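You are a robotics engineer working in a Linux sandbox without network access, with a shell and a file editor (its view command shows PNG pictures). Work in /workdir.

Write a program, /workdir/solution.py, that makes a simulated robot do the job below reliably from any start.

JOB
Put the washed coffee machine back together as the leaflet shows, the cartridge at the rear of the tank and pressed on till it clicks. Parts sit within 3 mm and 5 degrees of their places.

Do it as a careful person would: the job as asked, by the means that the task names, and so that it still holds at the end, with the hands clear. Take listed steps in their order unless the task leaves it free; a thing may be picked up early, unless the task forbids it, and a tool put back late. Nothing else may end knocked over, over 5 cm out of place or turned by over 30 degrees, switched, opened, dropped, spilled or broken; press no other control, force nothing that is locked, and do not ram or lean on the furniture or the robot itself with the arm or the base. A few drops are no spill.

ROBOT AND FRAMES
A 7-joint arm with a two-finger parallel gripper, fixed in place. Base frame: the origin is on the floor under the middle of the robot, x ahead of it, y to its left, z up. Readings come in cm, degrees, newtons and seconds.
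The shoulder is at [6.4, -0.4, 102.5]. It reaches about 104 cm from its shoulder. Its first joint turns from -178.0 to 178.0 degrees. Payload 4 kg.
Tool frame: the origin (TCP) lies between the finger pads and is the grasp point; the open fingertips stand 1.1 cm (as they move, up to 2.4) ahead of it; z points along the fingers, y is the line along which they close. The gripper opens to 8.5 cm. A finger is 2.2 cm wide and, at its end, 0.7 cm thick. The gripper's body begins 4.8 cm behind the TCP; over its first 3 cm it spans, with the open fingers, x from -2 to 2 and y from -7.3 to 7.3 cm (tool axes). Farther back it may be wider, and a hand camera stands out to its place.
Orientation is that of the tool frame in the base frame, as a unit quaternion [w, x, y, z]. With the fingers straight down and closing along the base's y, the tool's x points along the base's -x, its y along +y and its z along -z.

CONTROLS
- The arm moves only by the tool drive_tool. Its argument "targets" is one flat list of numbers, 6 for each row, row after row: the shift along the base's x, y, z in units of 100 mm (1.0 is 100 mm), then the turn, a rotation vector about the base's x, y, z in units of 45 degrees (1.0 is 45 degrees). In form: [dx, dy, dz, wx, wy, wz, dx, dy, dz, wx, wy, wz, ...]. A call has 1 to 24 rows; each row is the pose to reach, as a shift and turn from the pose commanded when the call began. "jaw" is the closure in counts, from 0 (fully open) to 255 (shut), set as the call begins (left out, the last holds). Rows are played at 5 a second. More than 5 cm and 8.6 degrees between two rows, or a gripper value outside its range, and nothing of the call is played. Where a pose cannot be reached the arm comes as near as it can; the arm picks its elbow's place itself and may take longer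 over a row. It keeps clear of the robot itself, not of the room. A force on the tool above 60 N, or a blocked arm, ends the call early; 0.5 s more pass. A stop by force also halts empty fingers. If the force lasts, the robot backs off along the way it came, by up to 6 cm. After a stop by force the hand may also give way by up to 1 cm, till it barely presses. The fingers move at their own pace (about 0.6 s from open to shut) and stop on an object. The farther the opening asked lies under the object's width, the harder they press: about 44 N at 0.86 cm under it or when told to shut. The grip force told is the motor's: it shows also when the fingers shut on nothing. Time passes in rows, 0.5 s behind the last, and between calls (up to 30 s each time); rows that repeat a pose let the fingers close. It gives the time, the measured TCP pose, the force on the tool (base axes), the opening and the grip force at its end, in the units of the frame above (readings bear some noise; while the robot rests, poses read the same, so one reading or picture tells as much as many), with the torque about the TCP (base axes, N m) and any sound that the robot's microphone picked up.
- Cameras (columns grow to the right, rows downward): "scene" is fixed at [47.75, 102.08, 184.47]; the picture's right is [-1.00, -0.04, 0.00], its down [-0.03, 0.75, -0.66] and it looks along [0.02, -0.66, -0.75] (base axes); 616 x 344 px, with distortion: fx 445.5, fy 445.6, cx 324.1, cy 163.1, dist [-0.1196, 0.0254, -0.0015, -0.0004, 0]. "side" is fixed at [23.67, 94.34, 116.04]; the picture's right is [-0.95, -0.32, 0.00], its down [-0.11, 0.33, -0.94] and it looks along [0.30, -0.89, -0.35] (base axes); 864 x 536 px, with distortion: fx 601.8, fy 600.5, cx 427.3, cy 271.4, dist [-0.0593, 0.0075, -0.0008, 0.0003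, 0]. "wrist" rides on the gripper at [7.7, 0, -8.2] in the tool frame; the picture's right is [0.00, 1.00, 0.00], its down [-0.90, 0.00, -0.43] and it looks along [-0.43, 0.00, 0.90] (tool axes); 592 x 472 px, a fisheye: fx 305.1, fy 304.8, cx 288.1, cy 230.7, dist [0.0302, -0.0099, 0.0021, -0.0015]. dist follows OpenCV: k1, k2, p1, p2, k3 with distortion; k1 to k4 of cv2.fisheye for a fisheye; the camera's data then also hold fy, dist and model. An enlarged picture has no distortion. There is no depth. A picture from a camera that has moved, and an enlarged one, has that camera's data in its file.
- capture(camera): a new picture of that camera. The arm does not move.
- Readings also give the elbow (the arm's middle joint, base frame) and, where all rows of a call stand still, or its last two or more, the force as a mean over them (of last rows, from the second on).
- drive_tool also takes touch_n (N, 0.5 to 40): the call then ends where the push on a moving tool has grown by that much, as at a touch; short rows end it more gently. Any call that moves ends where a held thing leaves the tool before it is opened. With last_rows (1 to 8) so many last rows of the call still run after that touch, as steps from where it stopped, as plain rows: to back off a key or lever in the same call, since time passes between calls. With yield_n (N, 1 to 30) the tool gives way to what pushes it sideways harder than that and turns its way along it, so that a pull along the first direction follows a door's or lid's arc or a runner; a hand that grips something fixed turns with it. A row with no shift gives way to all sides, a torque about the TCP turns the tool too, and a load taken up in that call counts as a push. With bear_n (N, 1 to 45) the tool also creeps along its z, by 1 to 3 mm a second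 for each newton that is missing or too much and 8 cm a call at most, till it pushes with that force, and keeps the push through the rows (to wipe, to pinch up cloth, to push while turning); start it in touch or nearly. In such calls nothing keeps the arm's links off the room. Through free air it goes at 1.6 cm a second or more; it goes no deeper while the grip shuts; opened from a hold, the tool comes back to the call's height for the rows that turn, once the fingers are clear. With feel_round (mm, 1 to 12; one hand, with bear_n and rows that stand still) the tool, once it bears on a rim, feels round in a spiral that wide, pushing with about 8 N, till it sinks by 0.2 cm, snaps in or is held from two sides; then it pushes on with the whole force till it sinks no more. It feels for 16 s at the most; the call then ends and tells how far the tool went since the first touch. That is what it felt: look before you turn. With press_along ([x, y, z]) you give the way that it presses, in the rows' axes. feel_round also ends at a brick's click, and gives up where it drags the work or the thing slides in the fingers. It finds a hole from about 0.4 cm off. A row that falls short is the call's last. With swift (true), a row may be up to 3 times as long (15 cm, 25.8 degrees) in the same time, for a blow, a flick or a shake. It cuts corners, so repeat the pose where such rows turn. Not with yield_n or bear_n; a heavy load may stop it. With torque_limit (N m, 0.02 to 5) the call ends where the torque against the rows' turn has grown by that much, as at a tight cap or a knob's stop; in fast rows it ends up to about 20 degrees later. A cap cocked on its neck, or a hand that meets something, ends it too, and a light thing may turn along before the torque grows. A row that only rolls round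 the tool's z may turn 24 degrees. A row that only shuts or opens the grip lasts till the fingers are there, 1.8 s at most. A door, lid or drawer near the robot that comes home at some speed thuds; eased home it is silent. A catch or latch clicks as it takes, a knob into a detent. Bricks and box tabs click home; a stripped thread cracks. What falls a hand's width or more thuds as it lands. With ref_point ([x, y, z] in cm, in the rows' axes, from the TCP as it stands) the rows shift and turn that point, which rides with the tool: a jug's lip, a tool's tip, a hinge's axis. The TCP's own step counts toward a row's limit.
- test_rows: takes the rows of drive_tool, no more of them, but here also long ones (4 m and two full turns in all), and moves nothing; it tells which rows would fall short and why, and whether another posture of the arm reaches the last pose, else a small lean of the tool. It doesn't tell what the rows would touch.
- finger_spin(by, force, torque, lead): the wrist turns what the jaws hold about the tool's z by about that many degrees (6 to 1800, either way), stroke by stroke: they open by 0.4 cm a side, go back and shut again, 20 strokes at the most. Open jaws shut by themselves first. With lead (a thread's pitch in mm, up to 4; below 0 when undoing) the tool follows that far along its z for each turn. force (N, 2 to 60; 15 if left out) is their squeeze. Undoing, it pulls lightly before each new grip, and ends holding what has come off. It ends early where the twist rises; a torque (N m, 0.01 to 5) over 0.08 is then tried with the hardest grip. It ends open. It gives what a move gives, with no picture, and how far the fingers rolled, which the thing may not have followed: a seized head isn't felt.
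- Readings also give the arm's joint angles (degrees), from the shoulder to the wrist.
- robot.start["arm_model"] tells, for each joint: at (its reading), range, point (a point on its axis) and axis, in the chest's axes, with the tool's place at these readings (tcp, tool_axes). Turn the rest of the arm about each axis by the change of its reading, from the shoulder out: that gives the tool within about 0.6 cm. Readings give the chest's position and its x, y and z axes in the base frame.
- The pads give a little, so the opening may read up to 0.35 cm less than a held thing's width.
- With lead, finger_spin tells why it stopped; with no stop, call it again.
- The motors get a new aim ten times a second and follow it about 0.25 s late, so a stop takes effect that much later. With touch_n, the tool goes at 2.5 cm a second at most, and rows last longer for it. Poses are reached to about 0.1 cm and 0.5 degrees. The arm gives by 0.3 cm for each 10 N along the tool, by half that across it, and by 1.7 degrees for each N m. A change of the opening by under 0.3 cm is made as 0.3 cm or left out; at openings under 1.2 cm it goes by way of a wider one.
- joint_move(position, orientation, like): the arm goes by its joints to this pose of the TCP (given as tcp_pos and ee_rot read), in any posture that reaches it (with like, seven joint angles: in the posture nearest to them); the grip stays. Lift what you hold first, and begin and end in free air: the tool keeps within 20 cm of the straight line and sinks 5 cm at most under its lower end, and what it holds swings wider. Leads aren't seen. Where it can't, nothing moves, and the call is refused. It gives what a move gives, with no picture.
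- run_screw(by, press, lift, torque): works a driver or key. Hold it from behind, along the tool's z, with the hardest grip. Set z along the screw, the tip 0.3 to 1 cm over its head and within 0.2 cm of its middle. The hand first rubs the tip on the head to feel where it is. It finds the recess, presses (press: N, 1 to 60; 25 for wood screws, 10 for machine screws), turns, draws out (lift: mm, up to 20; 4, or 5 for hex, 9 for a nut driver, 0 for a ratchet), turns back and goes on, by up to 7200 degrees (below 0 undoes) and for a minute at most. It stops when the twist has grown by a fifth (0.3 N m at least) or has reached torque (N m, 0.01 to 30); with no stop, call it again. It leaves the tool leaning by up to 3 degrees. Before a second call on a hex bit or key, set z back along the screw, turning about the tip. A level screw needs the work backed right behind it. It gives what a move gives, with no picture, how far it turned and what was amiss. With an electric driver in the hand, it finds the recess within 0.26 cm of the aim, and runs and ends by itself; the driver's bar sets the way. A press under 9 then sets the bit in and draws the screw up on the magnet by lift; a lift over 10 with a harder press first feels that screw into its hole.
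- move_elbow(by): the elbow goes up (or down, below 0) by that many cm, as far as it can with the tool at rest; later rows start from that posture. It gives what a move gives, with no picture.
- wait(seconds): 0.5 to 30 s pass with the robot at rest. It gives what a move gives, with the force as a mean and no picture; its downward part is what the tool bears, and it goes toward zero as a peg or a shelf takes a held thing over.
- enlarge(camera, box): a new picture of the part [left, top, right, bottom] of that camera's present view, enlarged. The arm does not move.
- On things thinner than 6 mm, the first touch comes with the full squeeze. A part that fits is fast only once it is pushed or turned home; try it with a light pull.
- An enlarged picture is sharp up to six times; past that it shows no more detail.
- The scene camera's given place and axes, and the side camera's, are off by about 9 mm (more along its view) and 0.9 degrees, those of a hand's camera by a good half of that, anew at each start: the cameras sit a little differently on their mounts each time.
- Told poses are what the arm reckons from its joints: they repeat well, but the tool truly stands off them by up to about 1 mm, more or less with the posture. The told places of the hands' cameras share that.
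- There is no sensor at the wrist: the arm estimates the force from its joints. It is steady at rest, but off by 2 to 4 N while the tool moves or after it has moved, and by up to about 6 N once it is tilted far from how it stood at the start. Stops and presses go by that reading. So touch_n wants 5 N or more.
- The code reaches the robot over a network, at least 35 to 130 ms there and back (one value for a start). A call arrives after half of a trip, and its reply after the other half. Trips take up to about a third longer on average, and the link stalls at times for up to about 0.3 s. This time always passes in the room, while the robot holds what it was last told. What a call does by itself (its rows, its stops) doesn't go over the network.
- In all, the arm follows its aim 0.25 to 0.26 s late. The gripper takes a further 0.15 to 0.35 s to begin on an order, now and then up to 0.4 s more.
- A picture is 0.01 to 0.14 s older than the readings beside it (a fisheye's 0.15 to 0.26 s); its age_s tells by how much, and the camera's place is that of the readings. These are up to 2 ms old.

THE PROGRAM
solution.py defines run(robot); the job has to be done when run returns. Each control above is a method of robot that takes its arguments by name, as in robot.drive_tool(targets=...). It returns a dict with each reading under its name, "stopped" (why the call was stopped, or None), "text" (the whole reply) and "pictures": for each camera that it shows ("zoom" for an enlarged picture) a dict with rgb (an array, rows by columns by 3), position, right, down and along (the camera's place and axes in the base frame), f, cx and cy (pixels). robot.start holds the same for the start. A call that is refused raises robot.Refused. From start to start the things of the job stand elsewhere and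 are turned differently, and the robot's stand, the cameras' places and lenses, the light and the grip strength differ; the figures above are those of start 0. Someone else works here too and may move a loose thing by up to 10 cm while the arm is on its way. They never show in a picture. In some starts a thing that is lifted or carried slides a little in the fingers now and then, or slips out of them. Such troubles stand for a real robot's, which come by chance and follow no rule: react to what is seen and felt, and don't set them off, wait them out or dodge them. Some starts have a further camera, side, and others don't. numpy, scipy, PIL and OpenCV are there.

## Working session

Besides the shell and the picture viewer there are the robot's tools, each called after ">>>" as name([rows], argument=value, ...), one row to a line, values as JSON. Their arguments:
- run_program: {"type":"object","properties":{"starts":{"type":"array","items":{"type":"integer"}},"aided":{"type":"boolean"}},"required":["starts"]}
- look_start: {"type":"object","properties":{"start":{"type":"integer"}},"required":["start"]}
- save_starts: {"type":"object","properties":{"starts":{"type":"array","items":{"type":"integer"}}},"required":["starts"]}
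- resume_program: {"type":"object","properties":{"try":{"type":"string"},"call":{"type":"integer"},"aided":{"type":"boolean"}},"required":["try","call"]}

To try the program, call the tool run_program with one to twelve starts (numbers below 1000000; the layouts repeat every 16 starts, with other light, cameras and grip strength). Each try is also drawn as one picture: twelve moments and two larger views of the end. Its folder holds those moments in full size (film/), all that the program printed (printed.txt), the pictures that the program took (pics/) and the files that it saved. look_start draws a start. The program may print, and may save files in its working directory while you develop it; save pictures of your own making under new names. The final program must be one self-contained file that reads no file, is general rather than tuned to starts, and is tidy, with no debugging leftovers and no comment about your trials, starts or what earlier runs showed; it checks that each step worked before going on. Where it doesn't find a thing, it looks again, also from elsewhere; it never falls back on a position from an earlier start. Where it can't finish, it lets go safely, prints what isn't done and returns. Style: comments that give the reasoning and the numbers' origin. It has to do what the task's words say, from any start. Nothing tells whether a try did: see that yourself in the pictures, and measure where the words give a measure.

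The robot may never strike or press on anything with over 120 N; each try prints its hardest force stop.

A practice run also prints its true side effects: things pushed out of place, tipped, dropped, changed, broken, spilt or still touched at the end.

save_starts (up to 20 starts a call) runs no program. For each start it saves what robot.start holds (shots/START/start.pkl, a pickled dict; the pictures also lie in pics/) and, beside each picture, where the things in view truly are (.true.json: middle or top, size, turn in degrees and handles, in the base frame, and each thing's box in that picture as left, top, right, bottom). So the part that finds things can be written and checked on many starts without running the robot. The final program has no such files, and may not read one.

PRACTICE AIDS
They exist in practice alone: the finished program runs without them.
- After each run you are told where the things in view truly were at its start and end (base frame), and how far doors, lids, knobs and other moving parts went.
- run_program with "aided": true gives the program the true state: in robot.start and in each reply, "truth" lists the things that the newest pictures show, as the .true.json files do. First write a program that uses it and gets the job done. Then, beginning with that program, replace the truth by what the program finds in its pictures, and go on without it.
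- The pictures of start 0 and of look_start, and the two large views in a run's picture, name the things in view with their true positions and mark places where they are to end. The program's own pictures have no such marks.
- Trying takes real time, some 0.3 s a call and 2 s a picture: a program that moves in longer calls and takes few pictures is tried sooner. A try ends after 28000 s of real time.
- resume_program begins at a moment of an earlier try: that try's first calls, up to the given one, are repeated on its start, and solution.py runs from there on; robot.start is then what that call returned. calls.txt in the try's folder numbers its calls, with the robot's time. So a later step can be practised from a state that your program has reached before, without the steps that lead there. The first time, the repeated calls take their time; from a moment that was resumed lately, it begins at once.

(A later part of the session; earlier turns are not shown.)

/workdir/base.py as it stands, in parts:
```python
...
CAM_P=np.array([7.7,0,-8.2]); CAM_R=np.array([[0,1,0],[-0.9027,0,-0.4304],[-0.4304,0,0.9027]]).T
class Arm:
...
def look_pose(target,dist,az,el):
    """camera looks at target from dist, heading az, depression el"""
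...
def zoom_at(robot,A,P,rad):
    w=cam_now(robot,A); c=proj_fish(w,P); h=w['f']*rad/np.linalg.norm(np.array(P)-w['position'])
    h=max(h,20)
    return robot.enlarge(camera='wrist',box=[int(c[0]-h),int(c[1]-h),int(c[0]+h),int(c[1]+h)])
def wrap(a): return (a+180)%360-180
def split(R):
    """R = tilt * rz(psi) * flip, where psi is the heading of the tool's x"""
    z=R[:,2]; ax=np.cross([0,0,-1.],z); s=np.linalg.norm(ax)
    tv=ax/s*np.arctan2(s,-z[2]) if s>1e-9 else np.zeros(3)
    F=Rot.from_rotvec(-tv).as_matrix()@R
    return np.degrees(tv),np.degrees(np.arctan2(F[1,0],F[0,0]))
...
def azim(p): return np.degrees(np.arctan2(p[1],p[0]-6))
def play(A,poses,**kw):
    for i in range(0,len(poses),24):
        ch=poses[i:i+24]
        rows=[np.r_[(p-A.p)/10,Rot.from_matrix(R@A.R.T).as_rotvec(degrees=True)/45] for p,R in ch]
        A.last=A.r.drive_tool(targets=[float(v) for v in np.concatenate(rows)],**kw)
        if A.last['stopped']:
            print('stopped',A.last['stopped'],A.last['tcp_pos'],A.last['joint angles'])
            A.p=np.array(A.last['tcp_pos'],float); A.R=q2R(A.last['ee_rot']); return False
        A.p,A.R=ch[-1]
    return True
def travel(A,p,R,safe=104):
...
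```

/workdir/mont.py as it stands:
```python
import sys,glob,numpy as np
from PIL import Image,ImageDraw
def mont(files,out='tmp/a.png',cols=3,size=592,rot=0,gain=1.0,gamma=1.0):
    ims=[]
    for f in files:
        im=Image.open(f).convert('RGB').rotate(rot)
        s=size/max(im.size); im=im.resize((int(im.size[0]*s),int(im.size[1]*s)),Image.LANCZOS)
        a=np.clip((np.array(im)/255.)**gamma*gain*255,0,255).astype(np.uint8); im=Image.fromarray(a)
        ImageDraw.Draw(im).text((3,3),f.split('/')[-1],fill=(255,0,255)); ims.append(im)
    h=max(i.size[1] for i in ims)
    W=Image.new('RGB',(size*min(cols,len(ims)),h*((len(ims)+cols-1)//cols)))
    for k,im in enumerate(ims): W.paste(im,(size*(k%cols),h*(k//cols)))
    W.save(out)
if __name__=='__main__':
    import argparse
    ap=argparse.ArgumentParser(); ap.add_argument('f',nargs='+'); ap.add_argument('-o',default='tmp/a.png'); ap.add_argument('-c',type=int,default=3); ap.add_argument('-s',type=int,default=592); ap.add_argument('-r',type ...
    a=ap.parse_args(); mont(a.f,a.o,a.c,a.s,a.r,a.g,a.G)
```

>>> run_program(starts=[2], aided=true)

```text
start 2: the program crashed; ended at 27 s after 17 calls; force stops 0; side effects: none; picture: runs/004_start2/film.png
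truly, at the start (base frame, cm): coffee machine middle [55.3, 1.0, 82.5], turned -75.0 degrees; water tank middle [75.4, 14.0, 79.0], turned -128.0 degrees; riser pipe middle [46.8, 35.7, 80.2], turned -102.0 degrees; tank lid middle [70.0, 25.4, 75.2], turned -94.0 degrees; coffee jug middle [60.9, -26.1, 78.0], turned -105.0 degrees; jug lid middle [63.7, -40.3, 75.1], turned -98.0 degrees; mixing tube middle [45.4, 28.8, 78.6], turned -102.0 degrees; basket bracket middle [38.0, -12.1, 75.4], turned -90.0 degrees; filter basket middle [36.0, -26.7, 77.0], turned 63.0 degrees; mesh filter middle [48.2, -21.9, 76.3], turned -85.0 degrees; basket lid middle [45.7, -44.0, 75.8], turned 172.0 degrees; outlet arm middle [37.3, 5.0, 75.2], turned 130.0 degrees; coffee scoop middle [33.7, 38.7, 74.9], turned 60.0 degrees; filter cartridge middle [52.8, 51.3, 75.3], turned -121.0 degrees; leaflet middle [82.5, -21.2, 87.3], turned -86.0 degrees
truly, at the end (base frame, cm): coffee machine middle [55.3, 1.0, 82.5], turned -75.0 degrees; water tank middle [75.4, 14.0, 79.0], turned -128.0 degrees; riser pipe middle [46.8, 35.7, 80.2], turned -102.0 degrees; tank lid middle [70.0, 25.4, 75.2], turned -94.0 degrees; coffee jug middle [60.9, -26.1, 78.0], turned -105.0 degrees; jug lid middle [63.7, -40.3, 75.1], turned -98.0 degrees; mixing tube middle [45.4, 28.8, 78.6], turned -102.0 degrees; basket bracket middle [38.0, -12.1, 75.4], turned -90.0 degrees; filter basket middle [36.0, -26.7, 77.0], turned 63.0 degrees; mesh filter middle [48.2, -21.9, 76.3], turned -85.0 degrees; basket lid middle [45.7, -44.0, 75.8], turned 172.0 degrees; outlet arm middle [37.3, 5.0, 75.2], turned 130.0 degrees; coffee scoop middle [33.7, 38.7, 74.9], turned 60.0 degrees; filter cartridge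 middle [52.8, 51.3, 75.3], turned -121.0 degrees; leaflet middle [82.5, -21.2, 87.3], turned -86.0 degrees; drying block middle [45.4, 28.8, 75.6], turned -102.0 degrees
q7 [7.9, 21.0, 30.8, 77.4, -10.6, 84.4, -157.7] (array([ 0.00011459, -0.11459141,  0.        ]), np.float64(-179.88540847917102)) -12.298415243447504
coffee machine 91 88 32 True [25.6, 29.8, 13.1, 73.1, 16.6, 83.5, -105.3] [0.02 0.01 0.01] -93
coffee machine 91 35 38 True [-32.2, 44.8, 6.3, 53.3, -27.4, 100.5, -52.1] [-0.01  0.02 -0.01] -68
coffee machine -89 40 38 True [23.6, 42.4, -23.5, 55.9, 34.2, 100.6, 49.0] [ 0.03  0.02 -0.  ] 69
coffee machine 181 55 38 True [6.1, 55.2, 2.6, 15.0, 1.7, 117.6, 12.3] [ 2.35 -3.03  0.27] 0
water tank 101 88 27 True [10.0, 56.8, 5.3, 12.0, 3.0, 118.1, -0.7] [  8.31  10.28 -10.92] -92
Traceback (most recent call last):
  File "solution.py", line 105, in run
    zoom_at(robot,A,c,rad)
    ~~~~~~~^^^^^^^^^^^^^^^
  File "solution.py", line 50, in zoom_at
    return robot.enlarge(camera='wrist',box=[int(c[0]-h),int(c[1]-h),int(c[0]+h),int(c[1]+h)])
           ~~~~~~~~~~~~~^^^^^^^^^^^^^^^^^^^^^^^^^^^^^^^^^^^^^^^^^^^^^^^^^^^^^^^^^^^^^^^^^^^^^^
Refused: -14 is not a number from 0 to 472
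```

```bash
cd /workdir; cat runs/004*/printed.txt | cut -c1-170; ls runs/004*/pics/*zoom.png | wc -l
```

```text
q7 [7.9, 21.0, 30.8, 77.4, -10.6, 84.4, -157.7] (array([ 0.00011459, -0.11459141,  0.        ]), np.float64(-179.88540847917102)) -12.298415243447504
coffee machine 91 88 32 True [25.6, 29.8, 13.1, 73.1, 16.6, 83.5, -105.3] [0.02 0.01 0.01] -93
coffee machine 91 35 38 True [-32.2, 44.8, 6.3, 53.3, -27.4, 100.5, -52.1] [-0.01  0.02 -0.01] -68
coffee machine -89 40 38 True [23.6, 42.4, -23.5, 55.9, 34.2, 100.6, 49.0] [ 0.03  0.02 -0.  ] 69
coffee machine 181 55 38 True [6.1, 55.2, 2.6, 15.0, 1.7, 117.6, 12.3] [ 2.35 -3.03  0.27] 0
water tank 101 88 27 True [10.0, 56.8, 5.3, 12.0, 3.0, 118.1, -0.7] [  8.31  10.28 -10.92] -92
Traceback (most recent call last):
  File "solution.py", line 105, in run
    zoom_at(robot,A,c,rad)
    ~~~~~~~^^^^^^^^^^^^^^^
  File "solution.py", line 50, in zoom_at
    return robot.enlarge(camera='wrist',box=[int(c[0]-h),int(c[1]-h),int(c[0]+h),int(c[1]+h)])
           ~~~~~~~~~~~~~^^^^^^^^^^^^^^^^^^^^^^^^^^^^^^^^^^^^^^^^^^^^^^^^^^^^^^^^^^^^^^^^^^^^^^
Refused: -14 is not a number from 0 to 472
4
```

```bash
cd /workdir; python3 - <<'E'
s=open('base.py').read()
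s=s.replace("        if A.last['stopped']:\n            print('stopped',A.last['stopped'],A.last['tcp_pos'],A.last['joint angles'])","        if A.last['stopped'] or np.linalg.norm(ch[-1][0]-A.last['tcp_pos'])>1.2:\n            print('stopped',A.last['text'])")
s=s.replace("    h=max(h,20)\n","    h=min(max(h,20),235); c=np.clip(c,h,[592-h,472-h])\n")
s+='''
def reachable(p,R):
    w=p-30.95*R[:,2]-np.array([6,0,102.5]); d=np.linalg.norm(w)
    if d>72 or d<27: return False
    u=w/d; up=np.array([0,0,1.])-u[2]*u; up/=np.linalg.norm(up)
    a=(42.08**2-31.43**2+d*d)/(2*d); e=a*u+np.sqrt(42.08**2-a*a)*up
    f=(w-e)/31.43
    return np.degrees(np.arccos(f@R[:,2]))<112
'''
open('base.py','w').write(s)
E
cat > explore3.py <<'E'
def run(robot):
    A=Arm(robot)
    T={t['name']:t for t in robot.start['truth']}
    k=0
    for n,rad,dist in [('coffee machine',15,32),('water tank',8,27),('tank lid',7,25),('filter cartridge',5.5,25),('riser pipe',7,28),('mixing tube',5.5,28),('coffee scoop',5.5,25),('outlet arm',9,25),('basket bracket',7.5,25),('filter basket',6,25),('mesh filter',5,25),('basket lid',5.5,25),('jug lid',4.5,25),('coffee jug',7.5,27)]:
        c=np.array(T[n]['centre']); a=azim(c)
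        for opts in [[(a+90,88),(a+60,85),(a+30,80),(a+20,70)],[(a+90,35),(a+60,35),(a+30,35)],[(a-90,40),(a-60,40),(a-30,40)],[(a+180,55),(a+20,55)]]:
            for az,el in opts:
                d=dist if el>60 else dist+6
                p,R=look_pose(c,d,az,el)
                while min(p[2],(p+R@CAM_P)[2]-2)<(95 if np.linalg.norm(p[:2]-np.array(T['coffee machine']['centre'][:2]))<25 else 90) or (p[0]>68 and p[2]<105 and -50<p[1]<8):
                    d+=1; p,R=look_pose(c,d,az,el)
                if reachable(p,R) and reachable(np.r_[p[:2],max(p[2],104)],R): break
            else: print('none',n); continue
            ok=travel(A,p,R,safe=104)
            A.last=robot.wait(seconds=0.5)
            print(n,round(az),el,d,ok,A.last['joint angles'],np.round(p-A.last['tcp_pos'],2),round(wrap(split(R)[1]-azim(p))))
            zoom_at(robot,A,c,rad)
E
cat base.py explore3.py > solution.py
```

```text
(no output)
```

>>> run_program(starts=[2], aided=true)

```text
start 2: the program ran to its end; ended at 429 s after 216 calls; force stops 0; side effects: none; picture: runs/005_start2/film.png
truly, at the start (base frame, cm): coffee machine middle [55.3, 1.0, 82.5], turned -75.0 degrees; water tank middle [75.4, 14.0, 79.0], turned -128.0 degrees; riser pipe middle [46.8, 35.7, 80.2], turned -102.0 degrees; tank lid middle [70.0, 25.4, 75.2], turned -94.0 degrees; coffee jug middle [60.9, -26.1, 78.0], turned -105.0 degrees; jug lid middle [63.7, -40.3, 75.1], turned -98.0 degrees; mixing tube middle [45.4, 28.8, 78.6], turned -102.0 degrees; basket bracket middle [38.0, -12.1, 75.4], turned -90.0 degrees; filter basket middle [36.0, -26.7, 77.0], turned 63.0 degrees; mesh filter middle [48.2, -21.9, 76.3], turned -85.0 degrees; basket lid middle [45.7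, -44.0, 75.8], turned 172.0 degrees; outlet arm middle [37.3, 5.0, 75.2], turned 130.0 degrees; coffee scoop middle [33.7, 38.7, 74.9], turned 60.0 degrees; filter cartridge middle [52.8, 51.3, 75.3], turned -121.0 degrees; leaflet middle [82.5, -21.2, 87.3], turned -86.0 degrees
truly, at the end (base frame, cm): coffee machine middle [55.3, 1.0, 82.5], turned -75.0 degrees; water tank middle [75.4, 14.0, 79.0], turned -128.0 degrees; riser pipe middle [46.8, 35.7, 80.2], turned -102.0 degrees; tank lid middle [70.0, 25.4, 75.2], turned -94.0 degrees; coffee jug middle [60.9, -26.1, 78.0], turned -105.0 degrees; jug lid middle [63.7, -40.3, 75.1], turned -98.0 degrees; mixing tube middle [45.4, 28.8, 78.6], turned -102.0 degrees; basket bracket middle [38.0, -12.1, 75.4], turned -90.0 degrees; filter basket middle [36.0, -26.7, 77.0], turned 63.0 degrees; mesh filter middle [48.2, -21.9, 76.3], turned -85.0 degrees; basket lid middle [45.7, -44.0, 75.8], turned 172.0 degrees; outlet arm middle [37.3, 5.0, 75.2], turned 130.0 degrees; coffee scoop middle [33.7, 38.7, 74.9], turned 60.0 degrees; filter cartridge middle [52.8, 51.3, 75.3], turned -121.0 degrees; leaflet middle [82.5, -21.2, 87.3], turned -86.0 degrees
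truly, parts that move: microwave start button slides from 0 (shut) to 2 (open) mm: -0 at the start, -0 to -0 on the way, -0 at the end
 -95
outlet arm 99 35 41 True [-39.2, 32.0, 3.2, 88.2, -19.6, 84.1, -32.2] [-0.02 -0.06 -0.05] -54
outlet arm -81 40 31 True [20.0, 31.9, -41.0, 106.5, 37.0, 74.0, 20.5] [-0.03  0.05 -0.03] 67
outlet arm 189 55 33 True [-6.3, 28.6, -23.0, 89.6, 10.0, 73.6, -9.9] [-0.04 -0.03 -0.05] 0
basket bracket 69 88 31 True [3.9, 16.6, 1.4, 109.6, 23.1, 65.5, -124.8] [-0.   -0.   -0.05] -95
basket bracket 69 35 32 True [-64.8, 32.2, -3.1, 99.1, -21.4, 70.4, -37.6] [-0.07  0.01 -0.04] -66
basket bracket -111 40 38 True [-5.3, 34.7, -43.4, 91.9, 35.9, 86.4, 21.9] [-0.03 -0.02 -0.03] 61
basket bracket 159 55 33 True [-36.1, 32.0, -24.9, 84.1, 12.1, 76.4, -11.1] [-0.12 -0.06 -0.02] 0
filter basket 48 88 25 True [-19.3, 26.8, 2.4, 103.2, 24.0, 60.9, -123.7] [-0.07 -0.02 -0.02] -94
filter basket 48 35 31 True [-73.7, 35.5, 7.6, 90.4, -27.8, 76.0, -39.2] [-0.01 -0.07 -0.01] -70
filter basket -132 40 35 True [-23.8, 35.1, -29.8, 86.0, 33.7, 83.7, 34.3] [-0.01 -0.04 -0.02] 68
filter basket 138 55 31 True [-47.5, 36.1, -10.4, 73.9, 5.7, 79.8, -4.8] [-0.06 -0.02 -0.06] 0
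mesh filter 63 88 30 True [-5.9, 31.3, 6.5, 85.9, 20.4, 70.8, -113.8] [-0.01 -0.01  0.  ] -93
mesh filter 63 35 31 True [-59.4, 43.2, 0.3, 76.2, -25.3, 78.6, -48.8] [-0.08 -0.04 -0.03] -73
mesh filter -117 40 36 True [-9.7, 43.3, -28.5, 70.4, 36.7, 89.5, 41.0] [-0.05 -0.05 -0.03] 70
mesh filter 153 55 31 True [-33.9, 47.8, -15.7, 53.7, 10.7, 89.2, -6.1] [-0.06  0.   -0.  ] 0
basket lid 42 88 25 True [-27.5, 49.4, 13.4, 62.2, 13.4, 74.4, -105.5] [-0.   -0.02 -0.02] -93
basket lid 12 35 31 True [-76.7, 37.9, 2.8, 88.2, -36.8, 60.3, -68.6] [-0.03 -0.03 -0.  ] -106
basket lid -138 40 31 True [-31.2, 56.0, -19.8, 48.4, 37.2, 91.1, 56.1] [-0.02 -0.05 -0.03] 77
basket lid -28 55 31 True [-41.6, 27.0, 18.3, 92.6, -16.0, 54.3, -141.9] [-0.02 -0.05 -0.04] -157
none jug lid
jug lid 25 35 32 True [-60.9, 50.1, -0.2, 63.1, -31.7, 67.8, -81.7] [-0.08  0.01  0.  ] -108
jug lid -95 40 31 True [-22.7, 51.7, -21.4, 59.7, 43.1, 73.9, 80.7] [-0.04 -0.01 -0.  ] 110
jug lid -15 55 31 True [-31.3, 41.4, 16.8, 68.0, -17.2, 64.2, -145.2] [-0.05 -0.03 -0.02] -157
coffee jug 65 88 27 True [-6.8, 49.6, 11.7, 53.6, 14.2, 82.1, -103.3] [-0.03 -0.03 -0.01] -93
coffee jug 35 35 33 True [-56.0, 37.0, 1.2, 82.6, -33.5, 65.5, -72.6] [-0.01 -0.01 -0.01] -105
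coffee jug -85 40 34 True [-15.8, 39.2, -32.6, 78.8, 45.9, 75.8, 67.8] [-0.03 -0.02 -0.05] 106
coffee jug -5 55 33 True [-20.8, 25.3, 16.6, 87.3, -13.5, 60.8, -144.2] [-0.05 -0.03 -0.03] -156
```

```bash
cd /workdir; ls runs/005*/pics/*zoom.png | wc -l
```

```text
52
```

```bash
cd /workdir; grep -v '^ ' runs/005*/printed.txt | cut -c1-60 | head -40; F=(runs/005*/pics/*zoom.png); python3 mont.py ${F[@]:0:12} -G 0.7 -c 4 -s 480 -r 180
```

```text
coffee machine 91 88 32 True [25.6, 29.8, 13.1, 73.0, 16.6, 
coffee machine 91 35 38 True [-32.5, 44.9, 5.4, 53.2, -26.9,
coffee machine -89 40 38 True [23.1, 42.6, -24.4, 55.6, 34.6
coffee machine 21 55 38 True [8.2, 3.0, 19.3, 100.3, -6.5, 6
none water tank
water tank 71 35 42 True [-19.2, 46.1, 6.9, 53.0, -34.6, 85.
water tank -49 40 33 True [26.7, 49.2, -18.6, 54.0, 39.2, 80
water tank 31 55 33 True [17.7, 39.0, 24.1, 63.2, -20.9, 72.
none tank lid
tank lid 82 35 41 True [-9.6, 45.1, 5.0, 63.2, -33.8, 77.0, 
tank lid -38 40 31 True [33.2, 49.9, -22.8, 63.8, 44.1, 72.9
tank lid 42 55 33 True [27.2, 37.5, 20.6, 72.6, -19.1, 64.6,
none filter cartridge
filter cartridge 108 35 32 True [20.1, 48.8, -2.6, 65.6, -30
filter cartridge -12 40 31 True [57.9, 51.1, -26.0, 61.9, 46
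filter cartridge 68 55 31 True [49.6, 40.0, 13.2, 69.9, -14.
riser pipe 131 88 28 True [61.8, 38.9, 10.2, 68.5, 16.7, 79.
riser pipe 131 35 34 True [9.2, 50.3, -2.8, 50.9, -23.0, 94.
riser pipe -49 40 34 True [58.5, 48.5, -25.7, 53.7, 38.3, 96
riser pipe 61 55 34 True [47.4, 14.7, 17.9, 97.3, -10.6, 61.
mixing tube 126 88 28 True [58.8, 32.6, 8.8, 83.2, 19.1, 71.
mixing tube 126 35 35 True [2.7, 44.2, 1.5, 64.9, -24.7, 89.
mixing tube -54 40 34 True [52.8, 42.7, -27.1, 69.0, 36.6, 8
mixing tube 56 55 34 True [38.5, 8.6, 13.4, 107.9, -8.3, 56.
coffee scoop 144 88 26 True [68.3, 35.6, -5.8, 89.7, 28.2, 6
coffee scoop 144 35 33 True [14.9, 45.4, -11.4, 73.5, -17.2,
coffee scoop -36 40 31 True [62.0, 46.9, -40.0, 78.8, 46.0, 
coffee scoop 234 55 31 True [42.9, 50.4, -28.5, 54.7, 20.0, 
outlet arm 99 88 31 True [37.8, 14.1, 4.2, 113.7, 22.6, 64.3
outlet arm 99 35 41 True [-39.2, 32.0, 3.2, 88.2, -19.6, 84.
outlet arm -81 40 31 True [20.0, 31.9, -41.0, 106.5, 37.0, 7
outlet arm 189 55 33 True [-6.3, 28.6, -23.0, 89.6, 10.0, 73
basket bracket 69 88 31 True [3.9, 16.6, 1.4, 109.6, 23.1, 6
basket bracket 69 35 32 True [-64.8, 32.2, -3.1, 99.1, -21.4
basket bracket -111 40 38 True [-5.3, 34.7, -43.4, 91.9, 35.
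basket bracket 159 55 33 True [-36.1, 32.0, -24.9, 84.1, 12.
filter basket 48 88 25 True [-19.3, 26.8, 2.4, 103.2, 24.0, 
filter basket 48 35 31 True [-73.7, 35.5, 7.6, 90.4, -27.8, 
filter basket -132 40 35 True [-23.8, 35.1, -29.8, 86.0, 33.
filter basket 138 55 31 True [-47.5, 36.1, -10.4, 73.9, 5.7,
```

View /workdir/tmp/a.png

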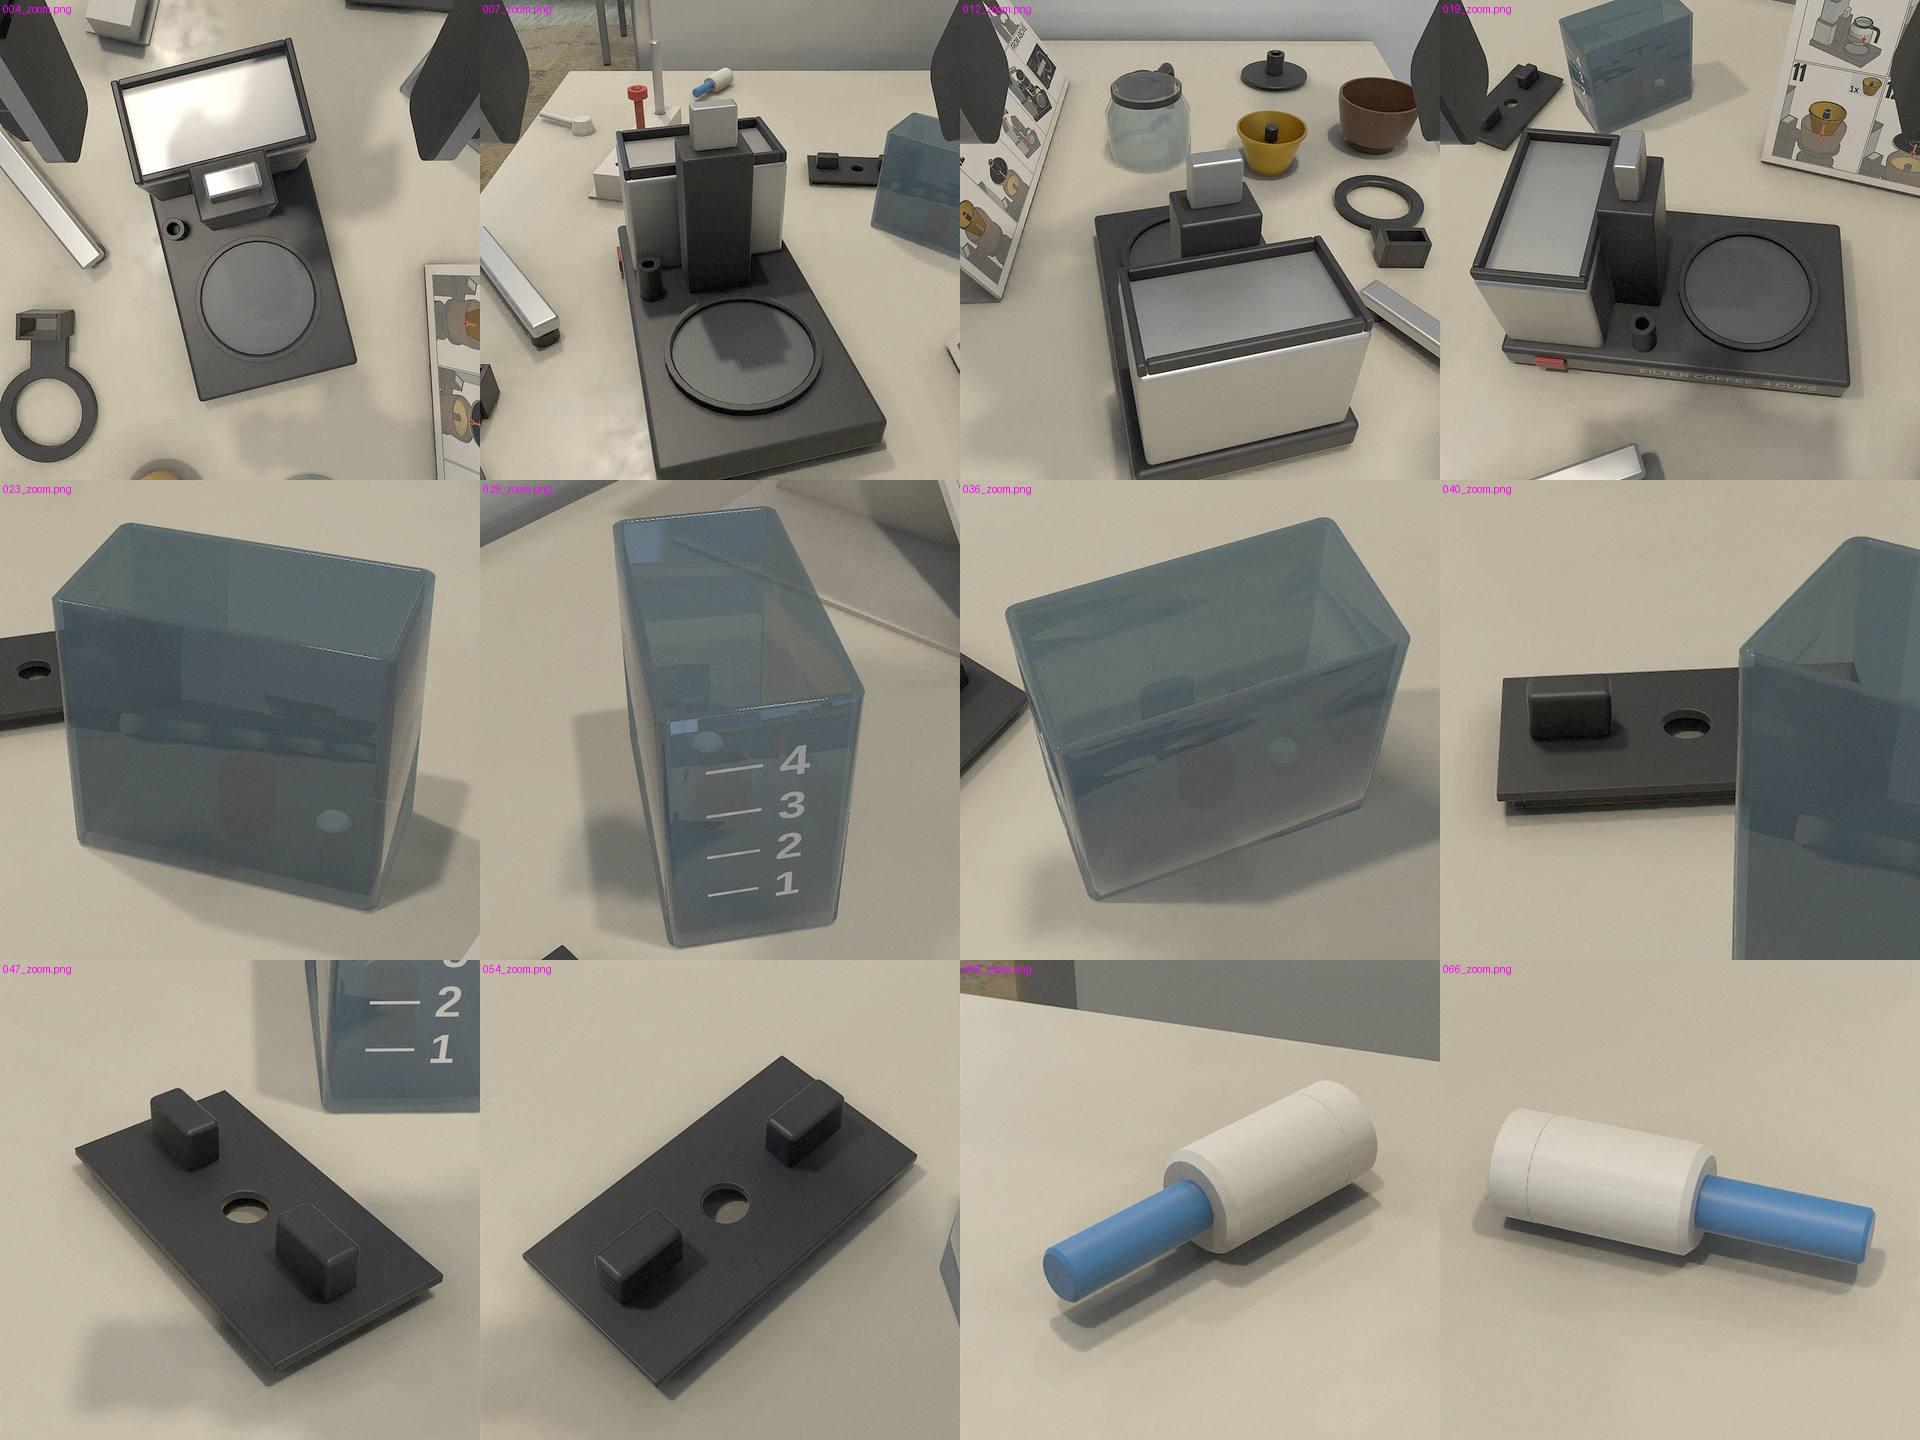

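```bash
cd /workdir; F=(runs/005*/pics/*zoom.png); python3 mont.py ${F[@]:12:20} -G 0.7 -c 5 -s 390 -r 180;  python3 mont.py ${F[@]:32:20} -G 0.7 -c 5 -s 390 -r 180 -o tmp/b.png
```

```text
(no output)
```

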